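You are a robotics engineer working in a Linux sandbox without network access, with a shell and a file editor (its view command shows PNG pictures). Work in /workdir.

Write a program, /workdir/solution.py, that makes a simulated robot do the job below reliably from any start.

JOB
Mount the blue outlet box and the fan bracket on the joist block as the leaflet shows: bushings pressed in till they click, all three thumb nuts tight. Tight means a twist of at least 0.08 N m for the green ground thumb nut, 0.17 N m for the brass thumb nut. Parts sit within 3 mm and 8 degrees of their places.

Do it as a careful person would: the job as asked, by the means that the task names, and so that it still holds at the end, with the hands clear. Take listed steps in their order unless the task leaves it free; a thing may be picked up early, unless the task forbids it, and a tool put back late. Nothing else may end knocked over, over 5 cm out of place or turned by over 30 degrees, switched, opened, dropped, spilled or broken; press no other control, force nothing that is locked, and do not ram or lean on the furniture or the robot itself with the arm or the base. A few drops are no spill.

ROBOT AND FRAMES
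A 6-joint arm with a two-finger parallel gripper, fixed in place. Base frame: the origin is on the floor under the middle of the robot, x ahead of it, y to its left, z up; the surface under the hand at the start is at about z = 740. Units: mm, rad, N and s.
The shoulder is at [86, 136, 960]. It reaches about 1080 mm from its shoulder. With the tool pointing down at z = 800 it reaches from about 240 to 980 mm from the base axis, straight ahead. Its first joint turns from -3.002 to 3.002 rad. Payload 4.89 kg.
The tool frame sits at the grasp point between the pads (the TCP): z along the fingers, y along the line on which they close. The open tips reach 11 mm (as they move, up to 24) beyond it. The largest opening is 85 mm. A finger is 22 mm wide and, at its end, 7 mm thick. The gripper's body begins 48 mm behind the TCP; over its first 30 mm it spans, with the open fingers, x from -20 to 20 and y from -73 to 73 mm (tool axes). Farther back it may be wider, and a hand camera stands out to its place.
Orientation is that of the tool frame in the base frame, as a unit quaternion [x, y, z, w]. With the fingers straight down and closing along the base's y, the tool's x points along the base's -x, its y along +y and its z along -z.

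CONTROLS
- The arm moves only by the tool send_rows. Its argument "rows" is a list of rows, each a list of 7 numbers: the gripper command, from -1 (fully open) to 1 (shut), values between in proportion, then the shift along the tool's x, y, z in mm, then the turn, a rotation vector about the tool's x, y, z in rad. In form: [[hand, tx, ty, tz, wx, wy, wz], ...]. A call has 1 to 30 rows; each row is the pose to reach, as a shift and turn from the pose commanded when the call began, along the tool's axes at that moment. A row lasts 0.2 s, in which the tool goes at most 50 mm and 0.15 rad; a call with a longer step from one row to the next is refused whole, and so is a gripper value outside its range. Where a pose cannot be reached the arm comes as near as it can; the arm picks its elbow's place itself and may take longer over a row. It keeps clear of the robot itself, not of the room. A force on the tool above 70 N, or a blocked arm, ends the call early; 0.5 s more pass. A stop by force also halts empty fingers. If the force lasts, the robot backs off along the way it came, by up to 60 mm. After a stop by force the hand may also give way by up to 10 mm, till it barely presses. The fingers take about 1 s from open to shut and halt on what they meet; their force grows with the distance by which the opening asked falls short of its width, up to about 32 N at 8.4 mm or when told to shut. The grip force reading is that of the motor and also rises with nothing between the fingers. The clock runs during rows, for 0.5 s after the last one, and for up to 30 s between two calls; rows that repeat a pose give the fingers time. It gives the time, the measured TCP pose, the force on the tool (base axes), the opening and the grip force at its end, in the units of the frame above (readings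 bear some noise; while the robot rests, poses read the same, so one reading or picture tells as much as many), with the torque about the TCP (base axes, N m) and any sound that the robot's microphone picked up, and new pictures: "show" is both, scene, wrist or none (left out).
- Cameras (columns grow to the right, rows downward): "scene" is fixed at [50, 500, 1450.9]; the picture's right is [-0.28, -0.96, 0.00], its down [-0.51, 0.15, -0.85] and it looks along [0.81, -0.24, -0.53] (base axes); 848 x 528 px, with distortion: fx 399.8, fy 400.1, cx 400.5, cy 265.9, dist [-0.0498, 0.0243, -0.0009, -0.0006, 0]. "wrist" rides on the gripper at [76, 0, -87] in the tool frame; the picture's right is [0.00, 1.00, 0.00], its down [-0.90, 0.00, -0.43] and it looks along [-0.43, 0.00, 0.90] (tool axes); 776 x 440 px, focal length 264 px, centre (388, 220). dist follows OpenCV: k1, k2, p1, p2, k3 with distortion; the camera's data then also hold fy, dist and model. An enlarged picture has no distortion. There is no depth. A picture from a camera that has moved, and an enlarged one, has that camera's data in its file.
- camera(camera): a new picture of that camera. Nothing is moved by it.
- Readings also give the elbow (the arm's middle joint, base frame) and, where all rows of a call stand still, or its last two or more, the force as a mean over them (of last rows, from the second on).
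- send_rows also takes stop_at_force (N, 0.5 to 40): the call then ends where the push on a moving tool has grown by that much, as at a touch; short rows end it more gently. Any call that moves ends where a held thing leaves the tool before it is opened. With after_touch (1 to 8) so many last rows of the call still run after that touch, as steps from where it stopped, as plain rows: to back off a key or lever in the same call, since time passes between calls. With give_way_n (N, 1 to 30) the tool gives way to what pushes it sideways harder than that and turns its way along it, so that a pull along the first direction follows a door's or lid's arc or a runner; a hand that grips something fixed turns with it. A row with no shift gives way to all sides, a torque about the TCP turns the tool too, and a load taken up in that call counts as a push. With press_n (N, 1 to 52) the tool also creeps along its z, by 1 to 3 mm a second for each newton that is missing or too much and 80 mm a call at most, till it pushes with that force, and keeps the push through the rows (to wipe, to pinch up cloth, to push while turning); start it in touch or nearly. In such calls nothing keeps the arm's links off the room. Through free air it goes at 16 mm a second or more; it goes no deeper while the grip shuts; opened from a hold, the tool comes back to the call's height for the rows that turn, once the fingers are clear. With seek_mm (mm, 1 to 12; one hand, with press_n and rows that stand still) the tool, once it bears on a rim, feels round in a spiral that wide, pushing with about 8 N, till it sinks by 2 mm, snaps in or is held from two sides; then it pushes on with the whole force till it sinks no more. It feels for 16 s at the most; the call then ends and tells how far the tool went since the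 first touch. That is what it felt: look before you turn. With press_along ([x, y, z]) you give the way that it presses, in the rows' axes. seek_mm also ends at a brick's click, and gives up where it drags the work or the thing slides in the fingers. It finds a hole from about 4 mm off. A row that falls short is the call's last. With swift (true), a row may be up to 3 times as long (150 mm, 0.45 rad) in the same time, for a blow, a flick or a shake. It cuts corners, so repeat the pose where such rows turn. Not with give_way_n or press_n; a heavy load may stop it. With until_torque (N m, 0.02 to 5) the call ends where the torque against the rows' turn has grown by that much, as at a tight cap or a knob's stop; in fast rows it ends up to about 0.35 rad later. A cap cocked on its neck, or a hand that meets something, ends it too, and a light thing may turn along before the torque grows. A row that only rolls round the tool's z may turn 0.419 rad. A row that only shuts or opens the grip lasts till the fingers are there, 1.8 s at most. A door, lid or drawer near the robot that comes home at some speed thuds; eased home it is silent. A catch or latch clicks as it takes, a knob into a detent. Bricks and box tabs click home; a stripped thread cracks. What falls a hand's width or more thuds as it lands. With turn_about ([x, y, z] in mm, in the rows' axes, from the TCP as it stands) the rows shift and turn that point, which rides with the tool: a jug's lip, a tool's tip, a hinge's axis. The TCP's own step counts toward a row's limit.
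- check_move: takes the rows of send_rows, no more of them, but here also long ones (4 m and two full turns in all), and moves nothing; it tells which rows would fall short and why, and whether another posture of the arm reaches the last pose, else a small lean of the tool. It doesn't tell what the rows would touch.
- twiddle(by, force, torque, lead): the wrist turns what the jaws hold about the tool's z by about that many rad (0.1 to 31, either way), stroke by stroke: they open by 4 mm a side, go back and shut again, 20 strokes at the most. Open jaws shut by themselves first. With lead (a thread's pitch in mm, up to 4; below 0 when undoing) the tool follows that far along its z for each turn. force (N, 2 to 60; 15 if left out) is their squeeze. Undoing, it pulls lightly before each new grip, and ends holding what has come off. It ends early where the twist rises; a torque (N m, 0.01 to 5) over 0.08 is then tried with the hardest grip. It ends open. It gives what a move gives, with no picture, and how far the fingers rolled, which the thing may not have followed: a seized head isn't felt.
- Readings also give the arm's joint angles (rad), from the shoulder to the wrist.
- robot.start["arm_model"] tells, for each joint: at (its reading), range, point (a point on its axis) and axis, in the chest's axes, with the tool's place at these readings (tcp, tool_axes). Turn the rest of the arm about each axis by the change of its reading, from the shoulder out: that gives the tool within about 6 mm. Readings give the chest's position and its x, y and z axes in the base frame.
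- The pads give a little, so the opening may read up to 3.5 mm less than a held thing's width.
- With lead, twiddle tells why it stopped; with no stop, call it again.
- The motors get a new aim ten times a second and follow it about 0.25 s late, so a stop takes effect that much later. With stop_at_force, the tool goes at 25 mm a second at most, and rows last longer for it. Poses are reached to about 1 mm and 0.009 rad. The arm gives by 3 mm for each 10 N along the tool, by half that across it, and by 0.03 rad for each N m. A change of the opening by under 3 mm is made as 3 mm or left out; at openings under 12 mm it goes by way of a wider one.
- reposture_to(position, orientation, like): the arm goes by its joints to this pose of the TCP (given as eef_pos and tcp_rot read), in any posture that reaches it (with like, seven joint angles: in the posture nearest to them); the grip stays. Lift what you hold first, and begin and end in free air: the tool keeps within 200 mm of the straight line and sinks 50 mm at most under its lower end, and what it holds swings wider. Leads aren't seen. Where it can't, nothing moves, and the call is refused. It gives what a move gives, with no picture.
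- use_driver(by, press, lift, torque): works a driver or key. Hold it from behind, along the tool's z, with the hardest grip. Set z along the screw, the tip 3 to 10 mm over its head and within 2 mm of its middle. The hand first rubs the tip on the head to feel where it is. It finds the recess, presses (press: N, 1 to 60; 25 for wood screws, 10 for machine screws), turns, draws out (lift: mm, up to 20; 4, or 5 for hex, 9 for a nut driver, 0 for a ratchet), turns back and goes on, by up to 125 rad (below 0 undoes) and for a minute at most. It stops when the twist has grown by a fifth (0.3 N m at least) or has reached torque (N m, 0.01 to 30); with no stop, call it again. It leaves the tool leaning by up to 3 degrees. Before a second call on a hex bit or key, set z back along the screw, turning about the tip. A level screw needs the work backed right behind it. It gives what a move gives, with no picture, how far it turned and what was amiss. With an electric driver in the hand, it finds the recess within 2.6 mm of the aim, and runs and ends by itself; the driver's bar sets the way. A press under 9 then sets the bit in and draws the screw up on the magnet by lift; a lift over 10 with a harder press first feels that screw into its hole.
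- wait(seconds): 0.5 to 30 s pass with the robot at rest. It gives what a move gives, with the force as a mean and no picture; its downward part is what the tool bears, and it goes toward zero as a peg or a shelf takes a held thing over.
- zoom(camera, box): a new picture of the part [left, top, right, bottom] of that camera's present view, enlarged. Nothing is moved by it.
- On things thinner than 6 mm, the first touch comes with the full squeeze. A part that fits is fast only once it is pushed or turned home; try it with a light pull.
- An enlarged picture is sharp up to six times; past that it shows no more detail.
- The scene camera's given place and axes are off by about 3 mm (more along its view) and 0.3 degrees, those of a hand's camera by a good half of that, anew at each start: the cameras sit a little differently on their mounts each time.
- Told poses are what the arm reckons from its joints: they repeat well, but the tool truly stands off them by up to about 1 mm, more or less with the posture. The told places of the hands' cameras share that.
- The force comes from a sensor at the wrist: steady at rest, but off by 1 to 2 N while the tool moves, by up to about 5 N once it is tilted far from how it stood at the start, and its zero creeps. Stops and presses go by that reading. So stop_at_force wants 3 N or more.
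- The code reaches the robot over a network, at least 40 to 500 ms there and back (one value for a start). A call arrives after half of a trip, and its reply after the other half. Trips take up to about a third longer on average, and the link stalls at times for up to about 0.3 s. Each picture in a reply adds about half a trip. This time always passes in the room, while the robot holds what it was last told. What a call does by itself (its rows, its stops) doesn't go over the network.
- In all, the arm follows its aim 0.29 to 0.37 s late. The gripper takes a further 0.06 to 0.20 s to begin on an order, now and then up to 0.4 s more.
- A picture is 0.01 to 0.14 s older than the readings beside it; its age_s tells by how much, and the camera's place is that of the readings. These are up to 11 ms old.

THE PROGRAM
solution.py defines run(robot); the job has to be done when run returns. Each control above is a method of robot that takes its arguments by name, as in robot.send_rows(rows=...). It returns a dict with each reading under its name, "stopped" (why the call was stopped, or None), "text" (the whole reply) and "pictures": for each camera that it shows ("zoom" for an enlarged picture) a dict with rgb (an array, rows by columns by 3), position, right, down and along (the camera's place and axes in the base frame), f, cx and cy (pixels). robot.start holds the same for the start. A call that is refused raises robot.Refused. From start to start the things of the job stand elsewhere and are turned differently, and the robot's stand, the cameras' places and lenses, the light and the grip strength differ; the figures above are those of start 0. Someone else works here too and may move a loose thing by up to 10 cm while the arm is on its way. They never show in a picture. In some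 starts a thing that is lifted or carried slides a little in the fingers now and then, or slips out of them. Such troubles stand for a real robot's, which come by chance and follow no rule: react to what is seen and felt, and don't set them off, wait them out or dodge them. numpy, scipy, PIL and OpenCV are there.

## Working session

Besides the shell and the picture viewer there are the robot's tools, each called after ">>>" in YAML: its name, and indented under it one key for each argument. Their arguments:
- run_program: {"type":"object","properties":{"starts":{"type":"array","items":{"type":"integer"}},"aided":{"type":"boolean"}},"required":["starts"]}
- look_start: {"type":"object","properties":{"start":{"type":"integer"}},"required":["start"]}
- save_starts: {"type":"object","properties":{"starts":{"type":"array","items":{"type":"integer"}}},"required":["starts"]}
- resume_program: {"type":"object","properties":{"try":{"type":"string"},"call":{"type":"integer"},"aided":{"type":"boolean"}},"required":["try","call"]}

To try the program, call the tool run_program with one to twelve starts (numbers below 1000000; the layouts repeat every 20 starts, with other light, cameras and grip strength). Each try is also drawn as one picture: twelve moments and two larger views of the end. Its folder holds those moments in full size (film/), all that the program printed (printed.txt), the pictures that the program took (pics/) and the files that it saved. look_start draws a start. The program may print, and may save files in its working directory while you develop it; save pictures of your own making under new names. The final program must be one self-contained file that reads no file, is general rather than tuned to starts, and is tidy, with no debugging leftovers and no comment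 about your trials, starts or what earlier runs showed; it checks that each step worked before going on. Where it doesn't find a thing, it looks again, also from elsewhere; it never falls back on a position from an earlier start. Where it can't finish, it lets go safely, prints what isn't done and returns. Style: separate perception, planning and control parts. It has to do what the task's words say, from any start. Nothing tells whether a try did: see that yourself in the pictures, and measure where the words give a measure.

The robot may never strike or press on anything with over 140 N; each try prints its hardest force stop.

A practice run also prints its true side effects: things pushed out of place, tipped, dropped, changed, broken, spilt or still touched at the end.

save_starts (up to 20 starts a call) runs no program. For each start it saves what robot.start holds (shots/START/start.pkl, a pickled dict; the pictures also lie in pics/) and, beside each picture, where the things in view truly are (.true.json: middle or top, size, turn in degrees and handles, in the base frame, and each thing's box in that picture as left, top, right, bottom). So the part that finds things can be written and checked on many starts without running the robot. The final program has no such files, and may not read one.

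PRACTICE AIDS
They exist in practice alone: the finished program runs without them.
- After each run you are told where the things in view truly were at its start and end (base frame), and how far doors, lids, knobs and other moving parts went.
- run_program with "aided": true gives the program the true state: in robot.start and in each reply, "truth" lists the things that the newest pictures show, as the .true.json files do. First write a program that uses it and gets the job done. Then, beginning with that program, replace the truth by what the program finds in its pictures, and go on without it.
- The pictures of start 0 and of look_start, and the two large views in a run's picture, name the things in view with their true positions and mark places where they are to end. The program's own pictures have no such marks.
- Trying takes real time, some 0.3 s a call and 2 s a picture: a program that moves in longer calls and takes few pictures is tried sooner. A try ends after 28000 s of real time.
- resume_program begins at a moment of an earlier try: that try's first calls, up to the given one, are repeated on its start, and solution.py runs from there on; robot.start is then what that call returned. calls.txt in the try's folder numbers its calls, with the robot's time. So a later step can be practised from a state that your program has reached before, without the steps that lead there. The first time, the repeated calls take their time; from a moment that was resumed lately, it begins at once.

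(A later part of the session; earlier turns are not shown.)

```bash
cd /workdir && cat src/c_*.py src/e_*.py
```

```text
# ======================================================================================
# Perception: pictures and model fitting
# ======================================================================================

Body = namedtuple('Body', 'shape pose')
Fit = namedtuple('Fit', 'pose support merit')


class View:
    """A picture of the hand camera, with the camera's pose and what hides things in it."""

    def __init__(self, picture, tcp, mount, opening):
        axes = np.array([picture[name] for name in ('right', 'down', 'along')], float).T
        self.tool = pose(Rotation.from_matrix(axes).as_matrix() @ CAMERA_MOUNT[:3, :3].T, tcp)
        self.pose = self.tool @ mount
        self.hand = Body(fingers(round(opening)), self.tool)
        self.rgb = np.asarray(picture['rgb'], np.float32)
        self.f, self.centre = picture['f'], np.array([picture['cx'], picture['cy']]) - 0.5
        self.size = np.array(self.rgb.shape[1::-1])
        self.screens = []
        self.slopes = {}

    @property
    def eye(self):
        return self.pose[:3, 3]

    def project(self, points):
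        local = carry(inverse(self.pose), points)
        return self.centre + self.f * local[..., :2] / np.maximum(local[..., 2:], 1e-3)

    def ray(self, pixels):
        flat = (np.asarray(pixels, float) - self.centre) / self.f
        return unit(np.concatenate([flat, np.ones_like(flat[..., :1])], -1)) @ self.pose[:3, :3].T

    def on_plane(self, pixels, z):
        rays = self.ray(pixels)
        return self.eye + rays * (z - self.eye[2]) / rays[..., 2:]

    def holds(self, pixels, margin=0):
        return ((pixels >= margin) & (pixels <= self.size - 1 - margin)).all(-1)

    def scale_at(self, point):
        """Pixels per mm at a point."""
        return self.f / carry(inverse(self.pose), point)[2]

    def gradient(self, blur):
        """The colour gradient along columns and rows, in units of the picture's grain."""
        if blur not in self.slopes:
            smooth = cv2.GaussianBlur(self.rgb, (0, 0), blur)
            gx, gy = (cv2.Sobel(smooth, cv2.CV_32F, *order) for order in ((1, 0), (0, 1)))
            grain = np.percentile(np.sqrt((gx * gx + gy * gy).sum(2))[::3, ::3], 40) + 1.0
            self.slopes[blur] = gx / np.float32(grain), gy / np.float32(grain)
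        return self.slopes[blur]

    def directions(self, shrink):
        """The edges' doubled direction as (cos, sin) in a shrunk picture; 0 where it is plain."""
        if ('directions', shrink) not in self.slopes:
            small = cv2.resize(self.rgb, None, fx=shrink, fy=shrink, interpolation=cv2.INTER_AREA)
            small = cv2.GaussianBlur(small, (0, 0), 0.7)
            gx, gy = (cv2.Sobel(small, cv2.CV_32F, *order) for order in ((1, 0), (0, 1)))
            xx, yy, xy = (gx * gx).sum(2), (gy * gy).sum(2), (gx * gy).sum(2)
            grain = 9 * np.percentile(xx + yy, 40) + 400
            field = np.dstack([xx - yy, 2 * xy]) / (xx + yy + grain)[..., None]
            self.slopes['directions', shrink] = cv2.GaussianBlur(field, (0, 0), 0.7)
        return self.slopes['directions', shrink]

    def clear_of_hand(self):
        """A mask of the pixels that the robot's own fingers do not cover."""
        mask = np.zeros(self.rgb.shape[:2], np.uint8)
        for piece in self.hand.shape.solids:
            points = carry(self.tool, np.vstack([curve[0] for curve in piece.curves(3)]))
            ahead = points[(points - self.eye) @ self.pose[:3, 2] > 8]
            cv2.fillConvexPoly(mask, cv2.convexHull(self.project(ahead).astype(np.int32)), 1)
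        return ndimage.distance_transform_edt(mask == 0) > self.f / 22

    def screened(self, points):
        hidden = np.zeros(len(points), bool)
        for shape, place in [self.hand] + self.screens:
            back = inverse(place)
            hidden[~hidden] = shape.hides(carry(back, points[~hidden]), carry(back, self.eye))
        return hidden


def sample(image, pixels):
    pixels = np.asarray(pixels, np.float32)
    return cv2.remap(image, pixels[..., 0], pixels[..., 1], cv2.INTER_LINEAR,
                     borderMode=cv2.BORDER_REPLICATE)


def visible_edges(view, shape, place):
    points, tangents = shape.edges_from(carry(inverse(place), view.eye))
    world = carry(place, points)
    seen = view.holds(view.project(world), 4)
    seen[seen] = ~view.screened(world[seen])
    return points[seen], tangents[seen]


def draw_edges(view, place, points, tangents):
    """Where edge points fall in the picture, and their normals there."""
    pixels = view.project(carry(place, points))
    along = unit(view.project(carry(place, points + 0.1 * tangents)) - pixels)
    return pixels, np.stack([-along[..., 1], along[..., 0]], -1)


def find_edges(view, pixels, normals, reach):
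    """For each point: the offset along its normal to the likeliest edge, and a weight.

    The soft edges of shadows and of the sheen on round things weigh little.
    """
    steps = np.arange(-np.ceil(reach) - 4, np.ceil(reach) + 4.5)
    grid = pixels[:, None] + steps[:, None] * normals[:, None]
    gx, gy = (sample(image, grid) for image in view.gradient(1.2))
    nx, ny = normals[:, 0, None, None], normals[:, 1, None, None]
    across = np.linalg.norm(gx * nx + gy * ny, axis=-1)
    lengthwise = np.linalg.norm(gx * ny - gy * nx, axis=-1)[:, 4:-4]
    steps, before, here, after = steps[4:-4], across[:, 3:-5], across[:, 4:-4], across[:, 5:-3]
    peak = (here > before) & (here >= after) & (here > 1.8 * lengthwise) & (here > 1.8)
    flank = np.minimum(across[:, :-8], across[:, 8:]) / np.maximum(here, 1e-6)
    weight = peak * here ** 2 / (here ** 2 + 9) * np.clip((0.65 - flank) / 0.3, 0.1, 1)
    best = np.argmax(weight * np.exp(-(steps / reach) ** 2 * 1.5), 1)
    a, b, c = (profile[np.arange(len(best)), best] for profile in (before, here, after))
    offsets = steps[best] + np.clip((c - a) / np.maximum(2 * (2 * b - a - c), 1e-6), -1, 1)
    return offsets, weight[np.arange(len(best)), best]


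def edge_equations(view, place, points, tangents, reach):
    """Misfits (px), weights, and their derivatives by the body's and the camera's twist."""
    pixels, normals = draw_edges(view, place, points, tangents)
    offsets, weights = find_edges(view, pixels, normals, reach)
    relative = inverse(view.pose) @ place
    local = carry(relative, points)
    slope = np.c_[normals, -(normals * local[:, :2]).sum(1) / local[:, 2]] * view.f / local[:, 2:]
    own = slope @ relative[:3, :3]
    weights = weights / (1 + (offsets / (0.35 * reach)) ** 2)
    return (offsets, weights, np.c_[own, np.cross(points, own)],
            -np.c_[slope, np.cross(local, slope)])


def fit_pose(views, shape, place, reach=2.0, spread=(4, 4, 4, 0.2, 0.2, 0.2)):
    """Draws a shape onto the edges in the views, from a guess that is within reach (mm).

    spread tells how far each coordinate may leave the guess, in the shape's frame.
    support is the share of the visible edges that the pictures confirm; merit weighs the
    confirmed edges against the missing ones, to compare two fits of one shape.
    """
    guess, prior = place, np.diag(1 / np.square(spread))
    scales = [view.scale_at(carry(place, shape.middle)) for view in views]
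    for step, share in enumerate((1, 1, 0.7, 0.5, 0.35, 0.25, 0.15, 0.1, 0, 0)):
        if step in (0, 3, 7):
            edges = [visible_edges(view, shape, place) for view in views]
        matrix, vector = prior.copy(), -prior @ untwist(inverse(guess) @ place)
        confirmed = 0.0
        for view, scale, (points, tangents) in zip(views, scales, edges):
            if len(points):
                pixels = max(2.5, 0.25 * scale, share * reach * scale)
                offsets, weights, slopes, _ = edge_equations(view, place, points, tangents, pixels)
                matrix += slopes.T * weights @ slopes / pixels ** 2
                vector += slopes.T * weights @ offsets / pixels ** 2
                confirmed += np.minimum(2 * weights, 1).sum()
        place = place @ twist(np.linalg.solve(matrix, vector))
    count = sum(len(points) for points, _ in edges)
    return Fit(place, confirmed / max(count, 30), confirmed - 0.45 * count)


def slide(view, shape, guess, radius, normal=Z):
    """Slides a guess across the picture, within a plane, to where its edges match best."""
    middle = carry(guess, shape.middle)
    scale = view.scale_at(middle)
    shrink = min(1.0, 1 / round(max(1, 2 * scale * shape.radius ** 0.6 / 7)) * 2)
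    points, tangents = shape.edges_from(carry(inverse(guess), view.eye))
    pixels, normals = draw_edges(view, guess, points, tangents)
    doubled = np.c_[normals[:, 0] ** 2 - normals[:, 1] ** 2, 2 * normals[:, 0] * normals[:, 1]]
    span = int(np.ceil(radius * scale * shrink))
    field = np.pad(view.directions(shrink), ((2 * span + 1,) * 2, (2 * span + 1,) * 2, (0, 0)))
    corners = np.round((pixels + 0.5) * shrink - 0.5).astype(int) + span + 1
    corners = np.clip(corners, 0, np.array(field.shape[1::-1]) - 2 * span - 1)
    windows = np.lib.stride_tricks.sliding_window_view(field, (2 * span + 1,) * 2, (0, 1))
    scores = np.tensordot(doubled, windows[corners[:, 1], corners[:, 0]], 2)
    row, column = np.unravel_index(np.argmax(scores), scores.shape)
    ray = view.ray(view.project(middle) + (np.array([column, row]) - span) / shrink)
    moved = view.eye + ray * ((middle - view.eye) @ normal) / (ray @ normal)
    return scores[row, column] - 0.12 * len(points), shift(moved - middle) @ guess


def nudge(view, shape, place, radius):
    """A lying part's pose, shifted over the ground to where most of its edges show sharply."""
    points, tangents = visible_edges(view, shape, place)
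    along = unit(place[:3, 2] * (1, 1, 0))
    steps = np.arange(-radius, radius + 0.1, 1.5)
    offsets = np.array([a * along + b * np.cross(Z, along) for a in steps for b in steps])
    reach = max(2.5, view.scale_at(place[:3, 3]))
    scores = [np.minimum(2 * edge_equations(view, shift(offset) @ place, points, tangents, reach)[1],
                         1).sum() if len(points) else 0 for offset in offsets]
    return shift(offsets[np.argmax(scores)]) @ place


def rock(view, shape, score, place, normal):
    """Turns a match about its own axes, in ever smaller steps, while that improves it."""
    for angle in np.array([8, 4, 2]) * DEG:
        for axis, sign in product((Z, X, Y), (1, -1)):
            turned = place @ shift(shape.middle) @ turn(sign * angle * axis) @ shift(-shape.middle)
            score, place = max((score, place), slide(view, shape, turned, 6, normal),
                               key=lambda match: match[0])
    return place


def search(views, shape, guesses, radius, normal=Z, keep=4):
    """Fits of the most promising guesses, the best first. The first view leads."""
    matches = sorted((slide(views[0], shape, guess, radius, normal) for guess in guesses),
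                     key=lambda match: -match[0])[:keep]
    fits = []
    for score, place in matches:
        if shape.radius > 40:
            place = rock(views[0], shape, score, place, normal)
        fit = fit_pose(views[:1], shape, place, 1.2 + shape.radius / 40, (6, 6, 6, 0.3, 0.3, 0.3))
        fits.append(fit_pose(views, shape, fit.pose, 1.5))
    return sorted(fits, key=lambda fit: -fit.merit)


def calibrate(views, shape, place):
    """The camera's true place on the hand, and the pose of the fixed shape in the views."""
    correction = np.eye(4)
    prior = np.diag(np.r_[np.zeros(6), 1 / np.square([2, 2, 2, 0.004, 0.004, 0.004])])
    edges = [visible_edges(view, shape, place) for view in views]
    for reach in (18, 18, 14, 10, 8, 6, 4, 4, 3, 3, 3):
        matrix, vector = prior.copy(), -prior @ np.r_[np.zeros(6), untwist(correction)]
        for view, (points, tangents) in zip(views, edges):
            offsets, weights, own, lens = edge_equations(view, place, points, tangents, reach)
            slopes = np.c_[own, lens]
            matrix += slopes.T * weights @ slopes / reach ** 2
            vector += slopes.T * weights @ offsets / reach ** 2
        change = np.linalg.solve(matrix, vector)
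        place, correction = place @ twist(change[:6]), correction @ twist(change[6:])
        for view in views:
            view.pose = view.tool @ CAMERA_MOUNT @ correction
    return CAMERA_MOUNT @ correction, place


# ======================================================================================
# Planning: what stands where, and where the arm can go
# ======================================================================================

class Trouble(Exception):
    """A step did not work as planned."""


class OutOfReach(Trouble):
    """The hand cannot get to where it is needed."""


class NotFound(Trouble):
    """A part cannot be found, wherever one looks."""


class Thing:
    """A loose part, or what may be one."""

    def __init__(self, kind, place, sureness=1.0):
        self.kind, self.pose, self.sureness = kind, place, sureness
        self.failed_grasps = []

    @property
    def body(self):
        return Body(self.kind.shape, self.pose)

    @property
    def middle(self):
        return carry(self.pose, self.kind.shape.middle)


def gaps(bodies, points, limit):
    """The distances of points from the nearest body, up to a limit."""
    result = np.full(len(points), float(limit))
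    for shape, place in bodies:
        near = ((points - carry(place, shape.middle)) ** 2).sum(1) < (shape.radius + limit) ** 2
        if near.any():
            result[near] = np.minimum(result[near],
                                      shape.distance(carry(inverse(place), points[near])))
    return result


class Bench:
    """The work place: table, board and block, the parts on them, and the room's other things."""

    CELL = 8.0
    CORNER = np.array([-480.0, -880.0, TABLE_TOP])
    CELLS = (150, 220, 70)

    def __init__(self, block):
        self.block, self.frame = block, levelled(block)
        self.loose, self.mounted, self.mistaken = [], [], []
        self.grey = np.full(3, 100.0)
        self.set_heights(np.full(self.CELLS[:2], float(TALLEST_THING)))

    @property
    def table(self):
        return self.frame[2, 3] + TABLE_TOP

    def standing(self, but=None):
        """The block and the parts, mounted or loose."""
        return self.fixed(but) + [thing.body for thing in self.loose if thing is not but]

    def fixed(self, but=None):
        return ([Body(BLOCK, self.block), Body(BLOCK_FOOT, self.block), Body(PEGS, self.frame)]
                + [thing.body for thing in self.mounted if thing is not but])

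    def may_hold(self, kind, point, but=None):
        """Whether a spot is neither a known part's nor one that has twice passed for this kind."""
        size = kind.shape.radius
        return (all(length(point - thing.middle) > 0.7 * min(size, thing.kind.shape.radius)
                    for thing in self.loose + self.mounted if thing is not but)
                and sum(length(point - thing.middle) < 0.5 * size
                        for thing in self.mistaken if thing.kind is kind) < 2)

    def move_block(self, block):
        """Takes a new pose of the block; what is mounted on it goes along."""
        for thing in self.mounted:
            thing.pose = block @ inverse(self.block) @ thing.pose
        self.block = block

    def forget(self, thing):
        self.loose.remove(thing)
        self.mistaken.append(thing)

    def set_heights(self, heights):
        """Takes a map of how far the room's other things rise over the table."""
        levels = (np.arange(self.CELLS[2]) + 0.5) * self.CELL
        taken = heights[..., None] > levels
        outside, inside = (ndimage.distance_transform_edt(mask) for mask in (~taken, taken))
        self.heights = heights
        self.room = (np.where(taken, 0.5 - inside, outside - 0.5) * self.CELL).astype(np.float32)

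    def room_gaps(self, points):
        cells = (carry(inverse(self.frame), points) - self.CORNER) / self.CELL - 0.5
        return ndimage.map_coordinates(self.room, cells.T, order=1, mode='nearest')

    def ground_gaps(self, points):
        return np.minimum(BOARD.distance(carry(inverse(self.frame), points)),
                          points[:, 2] - self.table)

    def gaps(self, points, but=None, limit=40):
        """Distances from the table and from all things of the kit."""
        return np.minimum(gaps(self.standing(but), points, limit), self.ground_gaps(points))

    def hit(self, start, direction):
        """Where a ray first meets the table, the board, the block or what is mounted on it."""
        fixed = [Body(BOARD, self.frame)] + self.fixed()
        end = (self.table - start[2]) / direction[2]
        steps = np.arange(end, max(0, end + 170 / direction[2]), -0.5)[::-1]
        points = start + steps[:, None] * direction
        inside = gaps(fixed, points, 1) < 0
        return points[np.argmax(inside) if inside.any() else -1]

    def hover(self, points):
        """How far a part's points float over the table and all that is fixed on it."""
        return np.minimum(gaps(self.fixed(), points, 40), self.ground_gaps(points)).min()

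    def ground(self, point):
        return self.hit(np.r_[point[:2], self.table + 170], -Z)[2]

    def open_sight(self, eye, point, but=None):
        """Whether nothing stands between an eye and a point."""
        line = point + np.arange(25, length(eye - point), 3)[:, None] * unit(eye - point)
        return self.gaps(line, but).min() > 5 and self.room_gaps(line).min() > 0


class Kinematics:
    """The arm's joints, from the robot's own description of them."""

    def __init__(self, start):
        model = start['arm_model']
        self.used = [i for i, axis in enumerate(model['axis']) if any(axis)]
        self.chest = pose(np.array(start['chest axes']).T, start['chest position'])
        self.at, self.range, self.points, self.axes = (
            np.array(model[name], float)[self.used] for name in ('at', 'range', 'point', 'axis'))
        self.tool = pose(Rotation.from_matrix(np.array(model['tool_axes']).T).as_matrix(),
                         model['tcp'])
        elbow, wrist, offset, _ = self.points[2:]
        knuckle = carry(self.tool, -242 * Z)
        self.balls = [(2, np.linspace(elbow, wrist, 7)), (3, np.linspace(wrist, offset, 3)),
                      (4, np.linspace(offset, knuckle, 3))]

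    def links(self, joints):
        link, links = self.chest, []
        for angle, point, axis in zip(joints - self.at, self.points, self.axes):
            step = turn(angle * unit(axis))
            step[:3, 3] = point - step[:3, :3] @ point
            link = link @ step
            links.append(link)
        return links

    def forward(self, joints):
        return self.links(joints)[-1] @ self.tool

    def spine(self, joints):
        """Points in the middle of the forearm and the wrist."""
        links = self.links(joints)
        return np.vstack([carry(links[index], points) for index, points in self.balls])

    def leeway(self, joints):
        """How far (rad) the joints are from their ends, from singular postures and from the mast.

        The mast stands behind the base; the upper arm meets it when it leans back on the left.
        """
        base, shoulder, elbow, _, wrist, _ = joints
        return min(*(joints - self.range[:, 0]), *(self.range[:, 1] - joints), elbow - 0.24,
                   np.sin(wrist) - 0.24, shoulder + 0.5 - 0.2 * base, base + 1.95)

    def solve(self, goal, joints=None, leeway=0.06):
        """The joint angles for a tool pose, elbow up; None where it is out of easy reach."""
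        if joints is None:
            wrist = carry(goal, -242 * Z)
            base = heading(wrist[:2] - self.points[0, :2]) - 135 / length(wrist[:2])
            upright = swing(goal[:3, 2], -Z) @ goal
            joints = np.array([base, 0.2, 1.9, 2.1, np.pi / 2,
                               wrap(base - heading(-upright[:3, 0]))])
        for _ in range(25):
            links = self.links(joints)
            tool = links[-1] @ self.tool
            miss = np.r_[goal[:3, 3] - tool[:3, 3],
                         300 * cv2.Rodrigues(goal[:3, :3] @ tool[:3, :3].T)[0].ravel()]
            if length(miss) < 0.05:
                joints[5] = wrap(joints[5])
                return joints if self.leeway(joints) > leeway else None
            axes = np.array([link[:3, :3] @ axis for link, axis in zip(links, self.axes)])
            arms = tool[:3, 3] - [carry(link, point) for link, point in zip(links, self.points)]
            slopes = np.c_[np.cross(axes, arms), 300 * axes].T
            step = np.linalg.solve(slopes.T @ slopes + 4 * np.eye(6), slopes.T @ miss)
            joints = joints + step / max(1, np.abs(step).max() / 0.5)
        return None
```

```bash
cd /workdir && cat src/d_*.py
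```

```text
# ======================================================================================
# Perception: finding the board, the parts and the obstacles
# ======================================================================================

TALLEST_THING = 290


def tint(rgb):
    """A colour without its brightness: how much red and green exceed blue, in logarithms."""
    return np.log((rgb[..., :2] + 4) / (rgb[..., 2:] + 4))


def board_guesses(views, table, count=3):
    """Likely bench frames: where a grey board's outline stands out from the wooden table."""
    cell, half = 8.0, 200
    grid = np.stack(np.meshgrid(*[np.arange(-half, half) * cell] * 2, indexing='ij'), -1)
    points = np.dstack([grid, np.full(grid.shape[:2], table + BOARD_TOP - TABLE_TOP)])
    total, weight = np.zeros((2, *grid.shape[:2]), np.float32)
    for view in views:
        pixels = view.project(points)
        clear = sample(view.clear_of_hand().astype(np.float32), pixels) > 0.99
        near = (300 / np.linalg.norm(points - view.eye, axis=-1)) ** 6 * clear * view.holds(pixels)
        total += near * tint(sample(cv2.blur(view.rgb, (3, 3)), pixels))[..., 0]
        weight += near
    seen = (weight > 1e-4).astype(np.float32)
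    wood = total / np.maximum(weight, 1e-9)
    blur = lambda image: cv2.GaussianBlur(image, (0, 0), 8)
    contrast = np.clip(wood - blur(wood * seen) / (blur(seen) + 1e-6), -0.15, 0.15) * seen
    patch = grid[half - 55:half + 56, half - 55:half + 56]
    matches = []
    for angle in np.arange(0, 360, 4) * DEG:
        x, y = np.moveaxis(patch @ turn(angle * Z)[:2, :2], -1, 0)
        rim = np.maximum(np.abs(x - 25) - 120, np.abs(y) - 360)
        block = np.maximum(np.abs(x) - 68, np.abs(y) - 95)
        template = np.sign(rim) * (np.abs(rim) < 36) + 1.0 * (block < -10)
        scores = cv2.filter2D(contrast, -1, template.astype(np.float32))
        scores[grid @ turn(angle * Z)[:2, 0] < 200] = 0
        spot = np.unravel_index(np.argmax(scores), scores.shape)
        matches.append((scores[spot], shift(*grid[spot], table - TABLE_TOP) @ turn(angle * Z)))
    frames = []
    for _, frame in sorted(matches, key=lambda match: -match[0]):
        if all(length(frame[:3, 3] - other[:3, 3]) > 60 for other in frames):
            frames.append(frame)
    return frames[:count]


def pixel_grid(view):
    return np.stack(np.meshgrid(*(np.arange(n) for n in view.size)), -1)


def board_rim(local):
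    """The distance of bench points from the board's outline, below 0 inside it."""
    return np.maximum(np.abs(local[..., 0] - 25) - 120, np.abs(local[..., 1]) - 360)


def silhouette(view, bodies, growth=0):
    """A mask of the pixels within the bodies' outlines, grown by about so many mm."""
    mask = np.zeros(view.rgb.shape[:2], np.uint8)
    for shape, place in bodies:
        points = carry(place, shape.middle + (shape.points - shape.middle) * (1 + growth / shape.radius))
        if ((points - view.eye) @ view.pose[:3, 2]).min() > 10:
            cv2.fillConvexPoly(mask, cv2.convexHull(view.project(points).astype(np.int32)), 1)
    return mask > 0


def bare_ground(view, bench):
    """A mask of the pixels that show only the table, the board and the kit."""
    pixels = pixel_grid(view)
    usable = view.clear_of_hand() & (view.ray(pixels)[..., 2] < -0.3)
    local = carry(inverse(bench.frame), view.on_plane(pixels, bench.table))
    rim = board_rim(local)
    smooth = cv2.GaussianBlur(view.rgb, (0, 0), 1.2)
    light, tints = np.log(smooth.mean(2) + 10), tint(smooth)
    layers = np.dstack([light, 1.5 * tints])
    steep = np.sqrt(sum(np.gradient(layers, axis=axis) ** 2 for axis in (0, 1)).sum(2))
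    bare = usable & (rim < 8)
    border = usable & (rim > 10) & (rim < 60) & (local[..., 0] < 150)
    if border.sum() > 200:
        woody = ((np.linalg.norm(tints - np.median(tints[border], axis=0), axis=-1) < 0.2)
                 & (light > np.median(light[border]) - 0.7) & (steep < 0.05))
        labels, count = ndimage.label(ndimage.binary_opening(usable & woody))
        in_front = np.bincount(labels[local[..., 0] < 130], minlength=count + 1) > 1200
        bare |= ndimage.binary_dilation(in_front[labels] & (labels > 0), iterations=2)
    bare |= silhouette(view, bench.standing(), 8)
    disc = cv2.getStructuringElement(cv2.MORPH_ELLIPSE, (13, 13))
    return usable & (cv2.morphologyEx(bare.astype(np.uint8), cv2.MORPH_CLOSE, disc) > 0)


def obstacle_heights(views, bench):
    """How high things may rise over the table: no ray to bare ground passes through them.

    What cannot be seen through is taken to rise away from the robot no more steeply than a
    propped leaflet, and a wall is taken to stand where the table ends.
    """
    cells = np.stack(np.meshgrid(*(np.arange(n) + 0.5 for n in bench.CELLS[:2]), indexing='ij'), -1)
    local = bench.CORNER + np.dstack([cells, 0 * cells[..., 0]]) * bench.CELL
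    ground = carry(bench.frame, local)
    levels = np.arange(0, TALLEST_THING, bench.CELL)
    taken = np.ones((*ground.shape[:2], len(levels)), bool)
    for view in views:
        bare = np.pad(bare_ground(view, bench), 1).astype(np.float32)
        for index, level in enumerate(levels):
            taken[..., index] &= sample(bare, view.project(ground + level * Z) + 1) < 0.9
    table = ~taken[..., 0]
    rows = np.flatnonzero(table.mean(1) > 0.25)
    heights = np.zeros(table.shape)
    for row in range(rows[0] + 2, rows[-1] + 1):
        cap = np.maximum(heights[row - 1] + 2.2 * bench.CELL, 50)
        heights[row] = ((levels + bench.CELL) * (taken[row] & (levels < cap[:, None]))).max(1)
        heights[row] = np.minimum(heights[row], cap)
    heights[rows[-1] + 1:] = np.inf
    return heights


def board_grey(views, bench):
    """The board's colour in the pictures, against which other colours are judged."""
    points = carry(bench.frame, [(x, y, BOARD_TOP) for x in range(-80, 140, 20)
                                 for y in range(-340, 350, 20) if abs(y) > 130])
    colours = []
    for view in views:
        pixels = view.project(points)
        clear = sample(view.clear_of_hand().astype(np.float32), pixels[None])[0] > 0.9
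        colours.append(sample(view.rgb, pixels[None])[0][clear & view.holds(pixels)])
    return np.median(np.vstack(colours), axis=0)


def looks(colour, rgb, grey):
    """Which pixels may show a thing of the named colour."""
    red, green = np.moveaxis(tint(rgb) - tint(grey), -1, 0)
    neutral = (red > -0.3) & (np.abs(red - 1.3 * green) < 0.25)
    return {'red': red - green > 0.55,
            'green': (green - red > 0.25) & (green > 0.25),
            'blue': (red < -0.3) & (green < -0.15),
            'brass': (red > 0.75) & (green > 0.5) & (red - green < 0.55),
            'white': neutral & (red < 0.35),
            'steel': neutral & (red < 0.7),
            'black': neutral & (red < 0.6)}[colour]


def contrasts(view, bench, span):
    """How much lighter each pixel is than the ground around it, and how different in tint."""
    if ('contrasts', span) not in view.slopes:
        scale = view.scale_at(view.on_plane(view.size / 2, bench.table))
        shrink = min(1.0, 21 / (scale * span))
        shrunk = lambda image: cv2.resize(image.astype(np.float32), None, fx=shrink, fy=shrink,
                                          interpolation=cv2.INTER_AREA)
        pixels, back = pixel_grid(view), inverse(bench.frame)
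        top, foot = (board_rim(carry(back, view.on_plane(pixels, bench.table + z))) for z in (9, 0))
        clear = view.clear_of_hand() & ~silhouette(view, view.screens[:2], 2)
        smooth = cv2.GaussianBlur(view.rgb, (0, 0), 0.8)
        light, colour = np.zeros((2, *top.shape), np.float32) + [[[np.inf]]]
        board, table = top < -2, np.minimum(top, foot) > 2
        for own, other in ((board, table), (table, board)):
            unknown = shrunk(own & clear) < 0.99
            if not unknown.all():
                nearest = ndimage.distance_transform_edt(unknown, None, False, True)
                filled = shrunk(view.rgb)[tuple(nearest)].astype(np.uint8)
                ground = cv2.resize(cv2.medianBlur(filled, 21).astype(np.float32), tuple(view.size))
                lighter = np.log((smooth.mean(2) + 8) / (ground.mean(2) + 8))
                unlike = np.linalg.norm(tint(smooth) - tint(ground), axis=-1)
                better = ~other & (np.hypot(lighter, unlike) < np.hypot(light, colour))
                light[better], colour[better] = lighter[better], unlike[better]
        light[~board & ~table] = np.maximum(light[~board & ~table], 0)
        view.slopes['contrasts', span] = [np.where(clear & np.isfinite(image), image, 0)
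                                          for image in (light, colour)]
    return view.slopes['contrasts', span]


def evidence_of(view, kind, bench):
    """From 0 to 1, how much each pixel stands out from the ground in a part's colour."""
    coloured = looks(kind.colour, cv2.GaussianBlur(view.rgb, (0, 0), 0.8), bench.grey)
    if kind.colour in ('blue', 'red', 'green', 'brass'):
        return coloured.astype(np.float32)
    light, colour = contrasts(view, bench, 200 if kind in LARGE else 80)
    shade = {'black': 1.3, 'steel': 0.6, 'white': 0.0}[kind.colour]
    contrast = np.hypot(np.maximum(light * (kind.colour != 'black'), -shade * light), colour)
    return (coloured * np.clip(contrast / 0.15 - 1, 0, 1)).astype(np.float32)


def circle(radius, z=0.0, angles=np.arange(0, 360, 30) * DEG):
    return np.c_[radius * np.cos(angles), radius * np.sin(angles), z + 0 * angles]


def bore_darkness(view, bench):
    """For each pixel, how much darker it is than all of a spacer's top around it would be."""
    light = np.log(cv2.GaussianBlur(view.rgb, (0, 0), 0.8).mean(2) + 10)
    tops = view.on_plane(pixel_grid(view)[::2, ::2], bench.table + 40)
    ring = np.min([sample(light, view.project(tops + offset)) for offset in circle(5.5)], axis=0)
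    return cv2.resize(ring, tuple(view.size)) - cv2.dilate(light, np.ones((5, 5)))


def sightings(view, kind, bench):
    """(strength, point) of the spots that may be a part of a kind."""
    scale = view.scale_at(view.on_plane(view.size / 2, bench.table))
    known = [body for body in view.screens if body.shape is not PEGS]
    free = view.clear_of_hand() & ~silhouette(view, known, 2)
    spread, height = kind.shape.radius * scale / 3, kind.shape.middle[2]
    cues = [(cv2.GaussianBlur(evidence_of(view, kind, bench) * free, (0, 0), spread), 0.15, height)]
    if kind is STEEL_SPACER:
        cues.append((bore_darkness(view, bench) * free * 2, 1.4, 2 * height))
    found = []
    for evidence, least, level in cues:
        peaks = (evidence == ndimage.maximum_filter(evidence, int(4 * spread))) & (evidence > least)
        for strength, ray in zip(evidence[peaks], view.ray(np.argwhere(peaks)[:, ::-1])):
            if ray[2] < -0.5:
                point = bench.hit(view.eye, ray) + ray * level / ray[2] + (height - level) * Z
                if kind in LARGE or bench.room_gaps(point[None])[0] > -16:
                    found.append((strength * ray[2] ** 2, point))
    return found


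# How far a fit may leave its guess, by the way in which the part rests.
STANDING, LYING = (5, 5, 0.7, 0.004, 0.004, 0.3), (0.7, 5, 5, 0.3, 0.01, 0.3)
LEANING, FALLEN = (5, 5, 5, 0.2, 0.2, 0.3), (6, 6, 6, 0.3, 0.3, 0.3)


def postures(kind, may_lean):
    """(rotation, spread) for the ways in which a part can rest."""
    if kind in LARGE:
        return [(turn(angle * DEG * Z), LEANING if may_lean else STANDING)
                for angle in range(0, 180 if kind is OUTLET_BOX else 360, 10)]
    ways = [(turn(side * np.pi * X), STANDING) for side in range(2 - kind.flips)]
    tilts = [(90, 15, LYING)] * (kind is not WIDE_WASHER)
    if may_lean:
        tilts += [(tilt, 30, LEANING) for tilt in ((20, 40, 75) if tilts else (20, 40))]
    for tilt, step, spread in tilts:
        ways += [(turn(angle * DEG * Z) @ turn(tilt * DEG * Y), spread)
                 for angle in range(0, 180 if kind.flips and tilt == 90 else 360, step)]
    return ways


def fallen_postures(kind):
    """The rotations of a large part that has fallen and leans steeply or lies on its side."""
    if kind is OUTLET_BOX:
        ways = product((25, 50), (0, 45))
    else:
        ways = [*product((25, 50), (0, 45, 90, 135)), (100, 70), (100, 90), (100, 110), (180, 0)]
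    return [turn(angle * DEG * Z) @ turn(tilt * DEG * Y) @ turn(roll * DEG * Z)
            for tilt, roll in ways for angle in range(0, 360, 15)]


def rested(view, shape, place, bench):
    """The pose moved along the line of sight until the part bears on what lies under it."""
    sight = carry(place, shape.middle) - view.eye
    for _ in range(3):
        place = shift(-bench.hover(carry(place, shape.points)) * sight / sight[2]) @ place
    return place


def spacer_look(view, place, bench):
    """From 0 to 1, how well a spacer shows: standing by its dark bore, lying by its streaks."""
    place = right_way_up(STEEL_SPACER, place)
    smooth = cv2.GaussianBlur(view.rgb, (0, 0), 0.8).mean(2)
    light = lambda rings: np.log(sample(smooth, view.project(carry(place, rings))) + 10)
    if tilt_of(place) < 45 * DEG:
        top, bore = light([circle(5.7, 36), circle(1.5, 36)])
        return float(np.clip((top.min() - bore.max()) / 0.7, 0, 1))
    angles = heading(carry(inverse(place), view.eye)) + np.linspace(-1, 1, 9)
    side = light([circle(7, z, angles) for z in np.arange(3, 34, 2.0)])
    streaks = side.mean(0)
    ends = np.sqrt(((light([circle(7, z, angles) for z in (-3, 39)]) - streaks) ** 2).mean(1))
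    marks = (streaks.std() / 0.11, streaks.std() / (2 * side.std(0).mean() + 0.01), ends.min() / 0.17,
             (streaks.max() - np.log(bench.grey.mean() + 10)) / 0.3)
    return float(np.clip(marks, 0, 1).prod())


def stands_out(view, kind, place, bench):
    """From 0 to 1, how well a part's outline holds what shows in its colour, and all of it."""
    if kind is STEEL_SPACER:
        return spacer_look(view, place, bench)
    evidence, body = evidence_of(view, kind, bench), [Body(kind.shape, place)]
    inside = silhouette(view, body)
    around = silhouette(view, body, 5) & ~silhouette(view, body, 1.5)
    if kind.colour == 'steel':
        around &= contrasts(view, bench, 80)[0] > -0.1
    filled = min(evidence[inside].sum() / (inside.sum() + 1) / (0.4 if kind.colour in ('steel', 'black') else 0.7), 1)
    share = float(filled * (1 - evidence[around].sum() / (around.sum() + 20)))
    return share ** 0.4 if kind is FAN_BRACKET else share


def recognise(view, kind, point, bench, radius, fallen=()):
    """The likeliest pose of a part within a radius of a point, with how sure that is.

    fallen are rotations to try beside those in which such a part usually rests.
    """
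    shape, ray = kind.shape, unit(point - view.eye)
    foot = bench.hit(view.eye, ray)
    may_lean = (abs(board_rim(carry(inverse(bench.frame), point))) < shape.radius + 8
                or gaps(view.screens, point[None], 100)[0] < shape.radius + 2)
    matches = []
    for rotation, spread in postures(kind, may_lean) + [(rotation, FALLEN) for rotation in fallen]:
        height = foot[2] - carry(rotation, shape.points - shape.middle)[:, 2].min()
        middle = foot + ray * (height - foot[2]) / ray[2]
        guess = shift(middle) @ rotation @ shift(-shape.middle)
        matches.append((*slide(view, shape, guess, radius), spread))
    matches.sort(key=lambda match: -match[0])
    fits = []
    for spread, count in ((STANDING, 2), (LYING, 2), (LEANING, 2), (FALLEN, 6)):
        for score, place, _ in [match for match in matches if match[2] is spread][:count]:
            if kind in LARGE and spread is not STANDING:
                place = rock(view, shape, score, place, Z)
            for reach in (1.2 + shape.radius / 40, 1.0):
                fit = fit_pose([view], shape, rested(view, shape, place, bench), reach, spread)
                place = fit.pose
            fits.append((fit, spread))
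    if kind is STEEL_SPACER:
        fit, _ = max((pair for pair in fits if pair[1] is LYING), key=lambda pair: pair[0].merit)
        place = nudge(view, shape, fit.pose, 13.5)
        fits.append((fit_pose([view], shape, rested(view, shape, place, bench), 1.0, LYING), LYING))
    elif kind in LARGE:
        fit, spread = max(fits, key=lambda pair: pair[0].merit)
        twin = fit.pose @ turn(np.pi / (2 if kind is OUTLET_BOX else 1) * Z)
        fits.append((fit_pose([view], shape, twin, 2.0, spread), spread))
    things = []
    for fit, spread in fits:
        place = rested(view, shape, fit.pose, bench)
        sureness = float(fit.support * stands_out(view, kind, fit.pose, bench))
        if length(place[:3, 3] - fit.pose[:3, 3]) > 3 + 0.03 * length(point - view.eye):
            sureness /= 2
        merit = (fit.merit + 20) * sureness * (0.85 if spread is LEANING else 1)
        things.append((merit, Thing(kind, right_way_up(kind, place), sureness)))
    return max(things, key=lambda pair: pair[0])[1]


def triangulate(views, kind, guesses, bench):
    """The part's pose that suits all views best, with how sure that is."""
    shape = kind.shape
    fits = [refit(views, shape, guess) for guess in guesses]
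    place = right_way_up(kind, max(fits, key=lambda fit: fit.merit).pose)
    if tilt_of(place) < (1.2 if kind in LARGE else 4.5) * DEG:
        middle = shift(carry(place, shape.middle))
        upright = middle @ swing(place[:3, 2], Z) @ inverse(middle) @ place
        place = fit_pose(views, shape, upright, 1.0, (4, 4, 4, 1e-4, 1e-4, 0.2)).pose
    sureness = (min(support_of(view, shape, place) for view in views)
                * np.mean([stands_out(view, kind, place, bench) for view in views]))
    return Thing(kind, place, sureness * (abs(bench.hover(carry(place, shape.points))) < 4))


def support_of(view, shape, place):
    """How well a picture confirms a pose, allowing for the arm's small errors."""
    return fit_pose([view], shape, place, 0.8, (0.3, 0.3, 0.3, 0.005, 0.005, 0.005)).support


def right_way_up(kind, place):
    if kind.flips and place[2, 2] < 0:
        return place @ shift(kind.shape.middle) @ turn(np.pi * X) @ shift(-kind.shape.middle)
    return place


def candidates(views, kind, bench):
    """Yields what may be a part of a kind in the views; the doubtful ones come last."""
    for view in views:
        view.screens = bench.standing()
    seen = [(*sighting, view) for view in views for sighting in sightings(view, kind, bench)]
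    seen.sort(key=lambda sighting: -sighting[0])
    doubtful, size = [], kind.shape.radius
    rounds = [(8, ()), (5, fallen_postures(kind))] if kind in LARGE else [(36, ())]
    for most, fallen in rounds:
        tried = []
        for _, point, view in seen:
            if (len(tried) < most and sum(length(point - old) < size for old in tried) < 3
                    and bench.may_hold(kind, point)):
                tried.append(point)
                thing = recognise(view, kind, point, bench, 0.3 * size + 6, fallen)
                if thing.sureness > 0.55:
                    yield thing
                elif thing.sureness > 0.25:
                    doubtful.append(thing)
    yield from sorted(doubtful, key=lambda thing: -thing.sureness)[:6]


def strays(views, kind, bench):
    """What may be a small part that has fallen on the block or into the box, the surest first."""
    found = []
    for view in views:
        for x, y in product(range(-60, 61, 20), range(-80, 81, 20)):
            point = carry(bench.block, (x, y, 0))
            point[2] = bench.ground(point) + 7
            if not view.screened(point[None])[0]:
                found.append(recognise(view, kind, point, bench, 12))
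    return sorted((thing for thing in found if thing.sureness > 0.25),
                  key=lambda thing: -thing.sureness)[:8]


def held_part(view, kind, grip):
    """The fit of a part in the fingers, in the tool frame; it may have slid between the pads."""
    depths = np.arange(0, kind.band[1] - kind.tips + 1, 2.5)
    guesses = [shift(-depth * Z) @ view.tool @ grip for depth in depths]
    if kind in LARGE:
        fit = held_large_part(view, kind.shape, guesses)
    else:
        fit = held_small_part(view, kind, guesses, grip)
    return fit._replace(pose=inverse(view.tool) @ fit.pose)


def held_large_part(view, shape, guesses):
    """A large part shows well enough to be fitted freely."""
    fits = [fit_pose([view], shape, guess, 1.5) for guess in guesses]
    if max(fit.support for fit in fits) < 0.75:
        fits += search([view], shape, guesses, 6, view.tool[:3, 2])
    for _ in range(2):
        fits.append(refit([view], shape, max(fits, key=lambda fit: fit.merit).pose))
    return max(fits, key=lambda fit: fit.merit)


def held_small_part(view, kind, guesses, grip):
    """A small part stays midway between the pads, and seldom turns about the line between them."""
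    shape, tool = kind.shape, view.tool
    fit = max((fit_pose([view], shape, guess, 1.5, (0.35, 0.2, 2, 0.01, 0.01, 0.01))
               for guess in guesses), key=lambda fit: fit.merit)
    if fit.support < 0.75:
        pads = shift(0, 0, tip_reach(kind.width) - 5)
        turned = [tool @ pads @ shift(0, 0, down) @ turn(angle * DEG * Y) @ inverse(pads) @ grip
                  for down in (-3, 0, 3, 6) for angle in range(-24, 25, 12)]
        matches = sorted((slide(view, shape, guess, 6, tool[:3, 2]) for guess in turned),
                         key=lambda match: -match[0])
        for _, place in matches[:3]:
            aside = ((inverse(tool) @ place)[1, 3] - grip[1, 3]) * tool[:3, 1]
            other = fit_pose([view], shape, shift(-aside) @ place, 1.5, (2, 0.2, 3, 0.01, 0.2, 0.01))
            if other.support > max(fit.support + 0.15, 0.5):
                fit = other
    return fit


def refit(views, shape, place, spread=(4, 4, 4, 0.2, 0.2, 0.2)):
    """Fits a shape whose pose is known to a few mm."""
    return fit_pose(views, shape, fit_pose(views, shape, place, 2.5, spread).pose, 1.0, spread)


def drift_of(view, body):
    """How far sideways a known body shows from where the arm's readings put it; None if gone."""
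    fit = fit_pose([view], *body, 1.5, (0.8, 0.8, 0.01, 1e-4, 1e-4, 1e-4))
    return (fit.pose - body.pose)[:3, 3] * (fit.support > 0.4) if fit.support > 0.12 else None
```

```bash
cd /workdir && cat tails/common.py tails/wrap.py tails/full.py tails/res.py tails/drops.py; cat rep.py nm.py
```

```text
import pickle, time, os, traceback
np.set_printoptions(precision=2,suppress=True,linewidth=200)
class Spy:
    def __init__(s,r,n=0):
        s.r=r; s.start=r.start; s.Refused=r.Refused; s.n=n; s.pics=0; s.loud=False
    def __getattr__(s,name):
        f=getattr(s.r,name)
        def call(**k):
            out=f(**k); s.n+=1
            if name in('zoom','camera'): s.pics+=1
            elif s.loud or out.get('stopped') or name!='send_rows' or 'heard' in out['text'].lower():
                extra=[l for l in out['text'].split('\n') if not l.startswith(('time_s','eef_pos','tcp_rot','force:','torque:','opening','finger_force','joint','elbow','chest'))]
                print(f"   [{s.n}] {name}",{a:b for a,b in k.items() if a!='rows'},len(k.get('rows',())),'p',out['eef_pos'],'F',out['force'],'T',out['torque'],'o',out['opening'],out['finger_force'],' | '.join(e[:110] for e in extra))
            return out
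        return call
def pack(v): return dict(rgb=v.rgb.astype('u1'),tool=v.tool,pose=v.pose,f=v.f,centre=v.centre,opening=v.opening)
_init=View.__init__
def _init2(self,picture,tcp,mount,opening):
    _init(self,picture,tcp,mount,opening); self.opening=opening
View.__init__=_init2
KINDS={k.name:k for k in LARGE+SMALL}
def unpack(d):
    v=View.__new__(View); v.rgb=d['rgb'].astype(np.float32); v.tool=d['tool']; v.pose=d['pose']; v.f=d['f']; v.centre=d['centre']; v.opening=d['opening']
    v.size=np.array(v.rgb.shape[1::-1]); v.screens=[]; v.slopes={}; v.hand=Body(fingers(round(d['opening'])),v.tool); return v
def save(F,spy,name,**more):
    B=F.bench; T=lambda L:[(t.kind.name,t.pose,t.sureness) for t in L]
    if not os.path.exists('base.pkl'): pickle.dump(dict(start=spy.start,wide=[pack(v) for v in F.wide_views],room=B.room,heights=B.heights),open('base.pkl','wb'))
    pickle.dump(dict(mount=F.arm.mount,block=B.block,grey=B.grey,loose=T(B.loose),mounted=T(B.mounted),aim=F.arm.aim,asked=F.arm.asked,n=spy.n,
        load=F.load and (B.loose.index(F.load.thing),F.load.grip),**more),open(f'state_{name}.pkl','wb'))
    print(f'## saved {name} at call {spy.n}, pics {spy.pics}, t={F.arm.reply["time_s"]}')
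def restore(robot,folder,name):
    b=pickle.load(open(f'/workdir/runs/{folder}/base.pkl','rb')); s=pickle.load(open(f'/workdir/runs/{folder}/state_{name}.pkl','rb'))
    spy=Spy(robot,s['n']); spy.start=b['start']; F=Fitter(spy); F.arm.reply=robot.start
    F.arm.mount,F.arm.aim,F.arm.asked=s['mount'],s['aim'],s['asked']; F.bench=B=Bench(s['block']); B.grey,B.room,B.heights=s['grey'],b['room'],b.get('heights')
    F.planner=Planner(F.kinematics,B); F.wide_views=[unpack(d) for d in b['wide']]
    B.loose,B.mounted=([Thing(KINDS[n],p,u) for n,p,u in s[k]] for k in('loose','mounted'))
    if s['load']: F.load=Load(B.loose[s['load'][0]],s['load'][1],B.loose[s['load'][0]].kind.width)
    return F,spy,s
def brief(P): return f"{P[:3,3].round(2)} T{tilt_of(P)/DEG:.1f} Y{heading(P[:3,0])/DEG:.1f}"
NOTE=[0]
def note(tag,view,shape,place):
    """saves an overlay and the view"""
    im=(255*(view.rgb[:,:,::-1]/255.)**0.75).astype('u1').copy(); p,t=visible_edges(view,shape,place)
    if len(p):
        px,n=draw_edges(view,place,p,t); o,w=find_edges(view,px,n,4)
        for q,ww,oo in zip(px,w,o): cv2.circle(im,tuple(int(x) for x in np.round(q*16)),20,(0,255,255) if ww>0.2 and abs(oo)<2 else (255,0,255),-1,cv2.LINE_AA,4)
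    NOTE[0]+=1; os.makedirs('notes',exist_ok=True); name=f'notes/{NOTE[0]:03d}_{tag}'
    cv2.imwrite(name+'.jpg',im)
    names={id(v):k for k,v in globals().items() if isinstance(v,Shape)}
    pickle.dump(dict(pack(view),place=place,shape=names[id(shape)],screens=[(names[id(s)],P) for s,P in view.screens]),open(name+'.pkl','wb'))
    return NOTE[0]
def short(kind): return kind.name.split()[-1] if 'nut' not in kind.name else kind.name.split()[0]
_tri=triangulate
def triangulate(views,kind,guesses,bench):
    t=_tri(views,kind,guesses,bench)
    print('  inspect',[note('inspect_'+short(kind),v,kind.shape,t.pose) for v in views],kind.name,t.middle.round(1),brief(t.pose),f'sure {t.sureness:.2f} hover {bench.hover(carry(t.pose,kind.shape.points)):.1f}','guesses',[round(tilt_of(g)/DEG) for g in guesses]); return t
_held=held_part
def held_part(view,kind,grip):
    f=_held(view,kind,grip); free=inverse(view.tool)@fit_pose([view],kind.shape,view.tool@f.pose,1.0).pose
    print('  held',note('held_'+short(kind),view,kind.shape,view.tool@f.pose),f.pose[:3,3],'was',grip[:3,3],'rot',untwist(inverse(grip)@f.pose)[3:]/DEG,f'sup {f.support:.2f}','free',free[:3,3],untwist(inverse(grip)@free)[3:]/DEG,'open',view.opening); return f
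_cands=candidates
def candidates(views,kind,bench):
    for t in _cands(views,kind,bench):
        print('  cand',t.kind.name,t.middle.round(),f'T{tilt_of(t.pose)/DEG:.0f} {t.sureness:.2f}'); yield t
_cal=calibrate
def calibrate(views,shape,place):
    m,p=_cal(views,shape,place); print('  calib',untwist(inverse(CAMERA_MOUNT)@m)*[1,1,1,1e3,1e3,1e3],brief(p),np.array([support_of(v,shape,p) for v in views]))
    return m,p
_lt=Fitter.look_twice
def _look_twice(F,*a,**k): F.last_views=_lt(F,*a,**k); return F.last_views
Fitter.look_twice=_look_twice
_cp=Fitter.check_placed
def _check_placed(F,step):
    thing,seat,_=F.placed; m=_cp(F,step); P=seat if m is None else seat@m; shape=step.kind.shape
    print('  check',[note('check_'+short(thing.kind),v,shape,P) for v in F.last_views],'NONE' if m is None else brief(m),f'sup {fit_pose(F.last_views,shape,P,1.0).support:.2f}','in block',(inverse(F.bench.block)@P)[:3,3])
    return m
Fitter.check_placed=_check_placed
_fb=Fitter.follow_block
def _follow_block(F):
    old=F.bench.block; _fb(F); B=F.bench
    for v in F.last_views: v.screens=[t.body for t in B.mounted]
    print('  block',[note('block',v,BLOCK,B.block) for v in F.last_views],brief(inverse(old)@B.block),f'sup {fit_pose(F.last_views,BLOCK,B.block,1.0).support:.2f}','box',B.mounted and brief(inverse(B.block)@B.mounted[0].pose))
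Fitter.follow_block=_follow_block
_drift=drift_of
def drift_of(view,body):
    d=_drift(view,body); P=body.pose if d is None else shift(d)@body.pose; print('  drift',note('drift',view,body.shape,P),d,f'sup {support_of(view,body.shape,P):.2f}'); return d
_ho=Fitter.height_over_seat
def _height(F):
    h=_ho(F); seat=F.placed.seat
    if abs(h-_height.last)>0.01: print(f'  height {h:.2f} lateral',((F.arm.pose@F.load.grip)-seat)[:2,3])
    _height.last=h; return h
_height.last=0; Fitter.height_over_seat=_height

def wrap_method(name,before=None,after=None):
    old=getattr(Fitter,name)
    def new(F,*a,**k):
        if before: before(F,*a,**k)
        out=old(F,*a,**k)
        if after: after(F,out,*a,**k)
        return out
    setattr(Fitter,name,new)
T0=time.time(); COUNT={'scan':0}
def _scanned(F,out,*a,**k):
    COUNT['scan']+=1; pickle.dump(dict(wide=[pack(v) for v in out[0]],close=[pack(v) for v in out[1]],args=(a,k)),open(f"scan{COUNT['scan']}.pkl",'wb')); print('  scan',COUNT['scan'],a,k)
wrap_method('scan',after=_scanned)
wrap_method('survey',after=lambda F,out:save(F,F.arm.robot,'survey'))
wrap_method('carry_out',before=lambda F,step:print('=====',len(F.bench.mounted),step.kind.name,f'real {time.time()-T0:.0f}s'),after=lambda F,out,step:save(F,F.arm.robot,f'step{len(F.bench.mounted)-1}'))
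wrap_method('set_down',before=lambda F:print('  set_down',F.arm.robot.n),after=lambda F,out:print('  set down done',F.arm.robot.n))
_grasp=Planner.grasp
def _grasp2(P,thing,seats):
    g=_grasp(P,thing,seats); print(f'  grasp lean {tilt_of(-inverse(g.part)@g.tool)/DEG:.0f} tilt {tilt_of(-g.tool)/DEG:.0f} facing {heading(-g.tool[:3,0])/DEG:.0f} open {g.width:.1f}+{g.spare} probe {g.probe} at',g.tool[:3,3]); return g
Planner.grasp=_grasp2
def go_on(F):
    for step in STEPS[len(F.bench.mounted):]: F.carry_out(step)
    F.stand_back(); print('ALL DONE')


def run0(robot):
    fitter, left = Fitter(robot), list(STEPS)
    try:
        fitter.get_ready()
        while left:
            fitter.carry_out(left[0])
            left.pop(0)
        print('All parts are mounted; the bushings have clicked and the nuts are tight.')
    except Trouble as trouble:
        print(f'Stopped: {trouble}. Not mounted: ' + ', '.join(step.kind.name for step in left) + '.')
    try:
        if fitter.planner:
            fitter.stand_back()
    except Trouble as trouble:
        print(f'The hand could not stand back: {trouble}.')

def run(robot):
    run0(Spy(robot))
def run(robot):
    F,spy,s=restore(robot,'031_start120','step8'); spy.n=588; F.arm.aim=F.arm.pose; F.arm.asked=F.arm.opening; A=F.arm
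    F.get_clear()
    t=Thing(WIDE_WASHER,shift(587.3,-434.6,748.3)); F.bench.loose=[x for x in F.bench.loose if x.kind is not WIDE_WASHER or x.middle[0]<600]+[t]
    def st(tag): print('   ',tag,'aim',A.aim[2,3].round(2),'p',A.pose[:3,3],'Fz',A.force[2],'o',A.opening,A.reply['finger_force'],str(A.reply['stopped'])[:50])
    for pitch,press,ask in ((0,20,19),(20,3,19),(45,3,19),(45,12,19)):
        if not F.inspect(t): print('lost'); return
        A.grip(27); R=hand_down(-0.35)@turn(pitch*DEG*Y); corner=carry(R,[(x,0,tip_reach(22)) for x in (-11,11)]); c=corner.mean(0) if pitch==0 else corner[np.argmin(corner[:,2])]
        goal=shift(np.r_[t.middle[:2],747.9+8]-c)@R; F.go(shift(30*Z)@goal); A.move(goal); A.settle(goal[:3,3]); idle=A.force[2]
        A.feel(-12*Z,3,0.5); A.follow([A.aim]*2); st(f'pitch {pitch} touch')
        for _ in range(3):
            miss=press-(A.force[2]-idle)
            if miss>1: A.follow([shift(-miss*0.25*Z)@A.aim]*4)
        st('pressed'); A.grip(ask); st('closed')
        up=0.3*max(0,A.force[2]-idle)
        A.follow([shift(k*Z)@A.aim for k in (up/2,up,up+1,up+2,up+4,up+8,up+12,up+12)]); st('up')
        note('w',F.picture(t.middle,25),WASHER,t.pose)
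        if A.opening>21:
            A.follow([shift(-k*Z)@A.aim for k in (4,8,10,10)]); A.grip(30)
        A.move(shift(30*Z)@goal)
DROP={'share':None,'done':set()}
_ra=Arm.run_along
def _run_along(A,way,pace=40):
    share=DROP['share']
    if share is None: return _ra(A,way,pace)
    DROP['share']=None
    way=list(way); _ra(A,way[:max(1,int(round(share*len(way))))],pace)
    asked=A.asked; print(f'  DROP at share {share:.2f}',A.pose[:3,3],'call',A.robot.n)
    A.grip(min(85,A.opening+14)); A.grip(asked)
    raise Trouble('the move was cut short: (test drop)')
Arm.run_along=_run_along
_offer=Fitter.offer
def _offer2(F,step):
    k=len(F.bench.mounted)
    if k not in DROP['done']:
        DROP['done'].add(k)
        if RNG.random()<(0.25 if step.kind in LARGE else 0.5): DROP['share']=RNG.uniform(0.05,1.0)
    return _offer(F,step)
Fitter.offer=_offer2
def run(robot):
    global RNG
    RNG=np.random.default_rng(int(abs(np.asarray(robot.start['pictures']['wrist']['rgb'],float).sum())))
    run0(Spy(robot))
"""short report of runs: python3 rep.py 017"""
import sys,glob,re
for d in sorted(glob.glob(f'/workdir/runs/{sys.argv[1]}*')):
    L=open(d+'/printed.txt').read().split('\n'); print('##',d.split('/')[-1]); step=''
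    for l in L:
        if l.startswith('====='): step=l[6:]
        if re.search(r'DROP|Trying|Looking|Stopped|All parts|ALL DONE|Error|could not|set_down|scan [2-9]|left|thud|crack|blocked',l) and 'twiddle' not in l or 'crack' in l: print('  ',step,'|',l.strip()[:230])
    print('  ',[l for l in L if l.startswith('## saved')][-1:])
import sys,glob,cv2
from mont import mont
fs=[f for n in sys.argv[2:] for f in glob.glob(f'runs/{sys.argv[1]}*/notes/{int(n):03d}_*.jpg')]
mont(fs,'/tmp/m.png',2 if len(fs)<=4 else 3,0.9 if len(fs)<=4 else 0.65)
```

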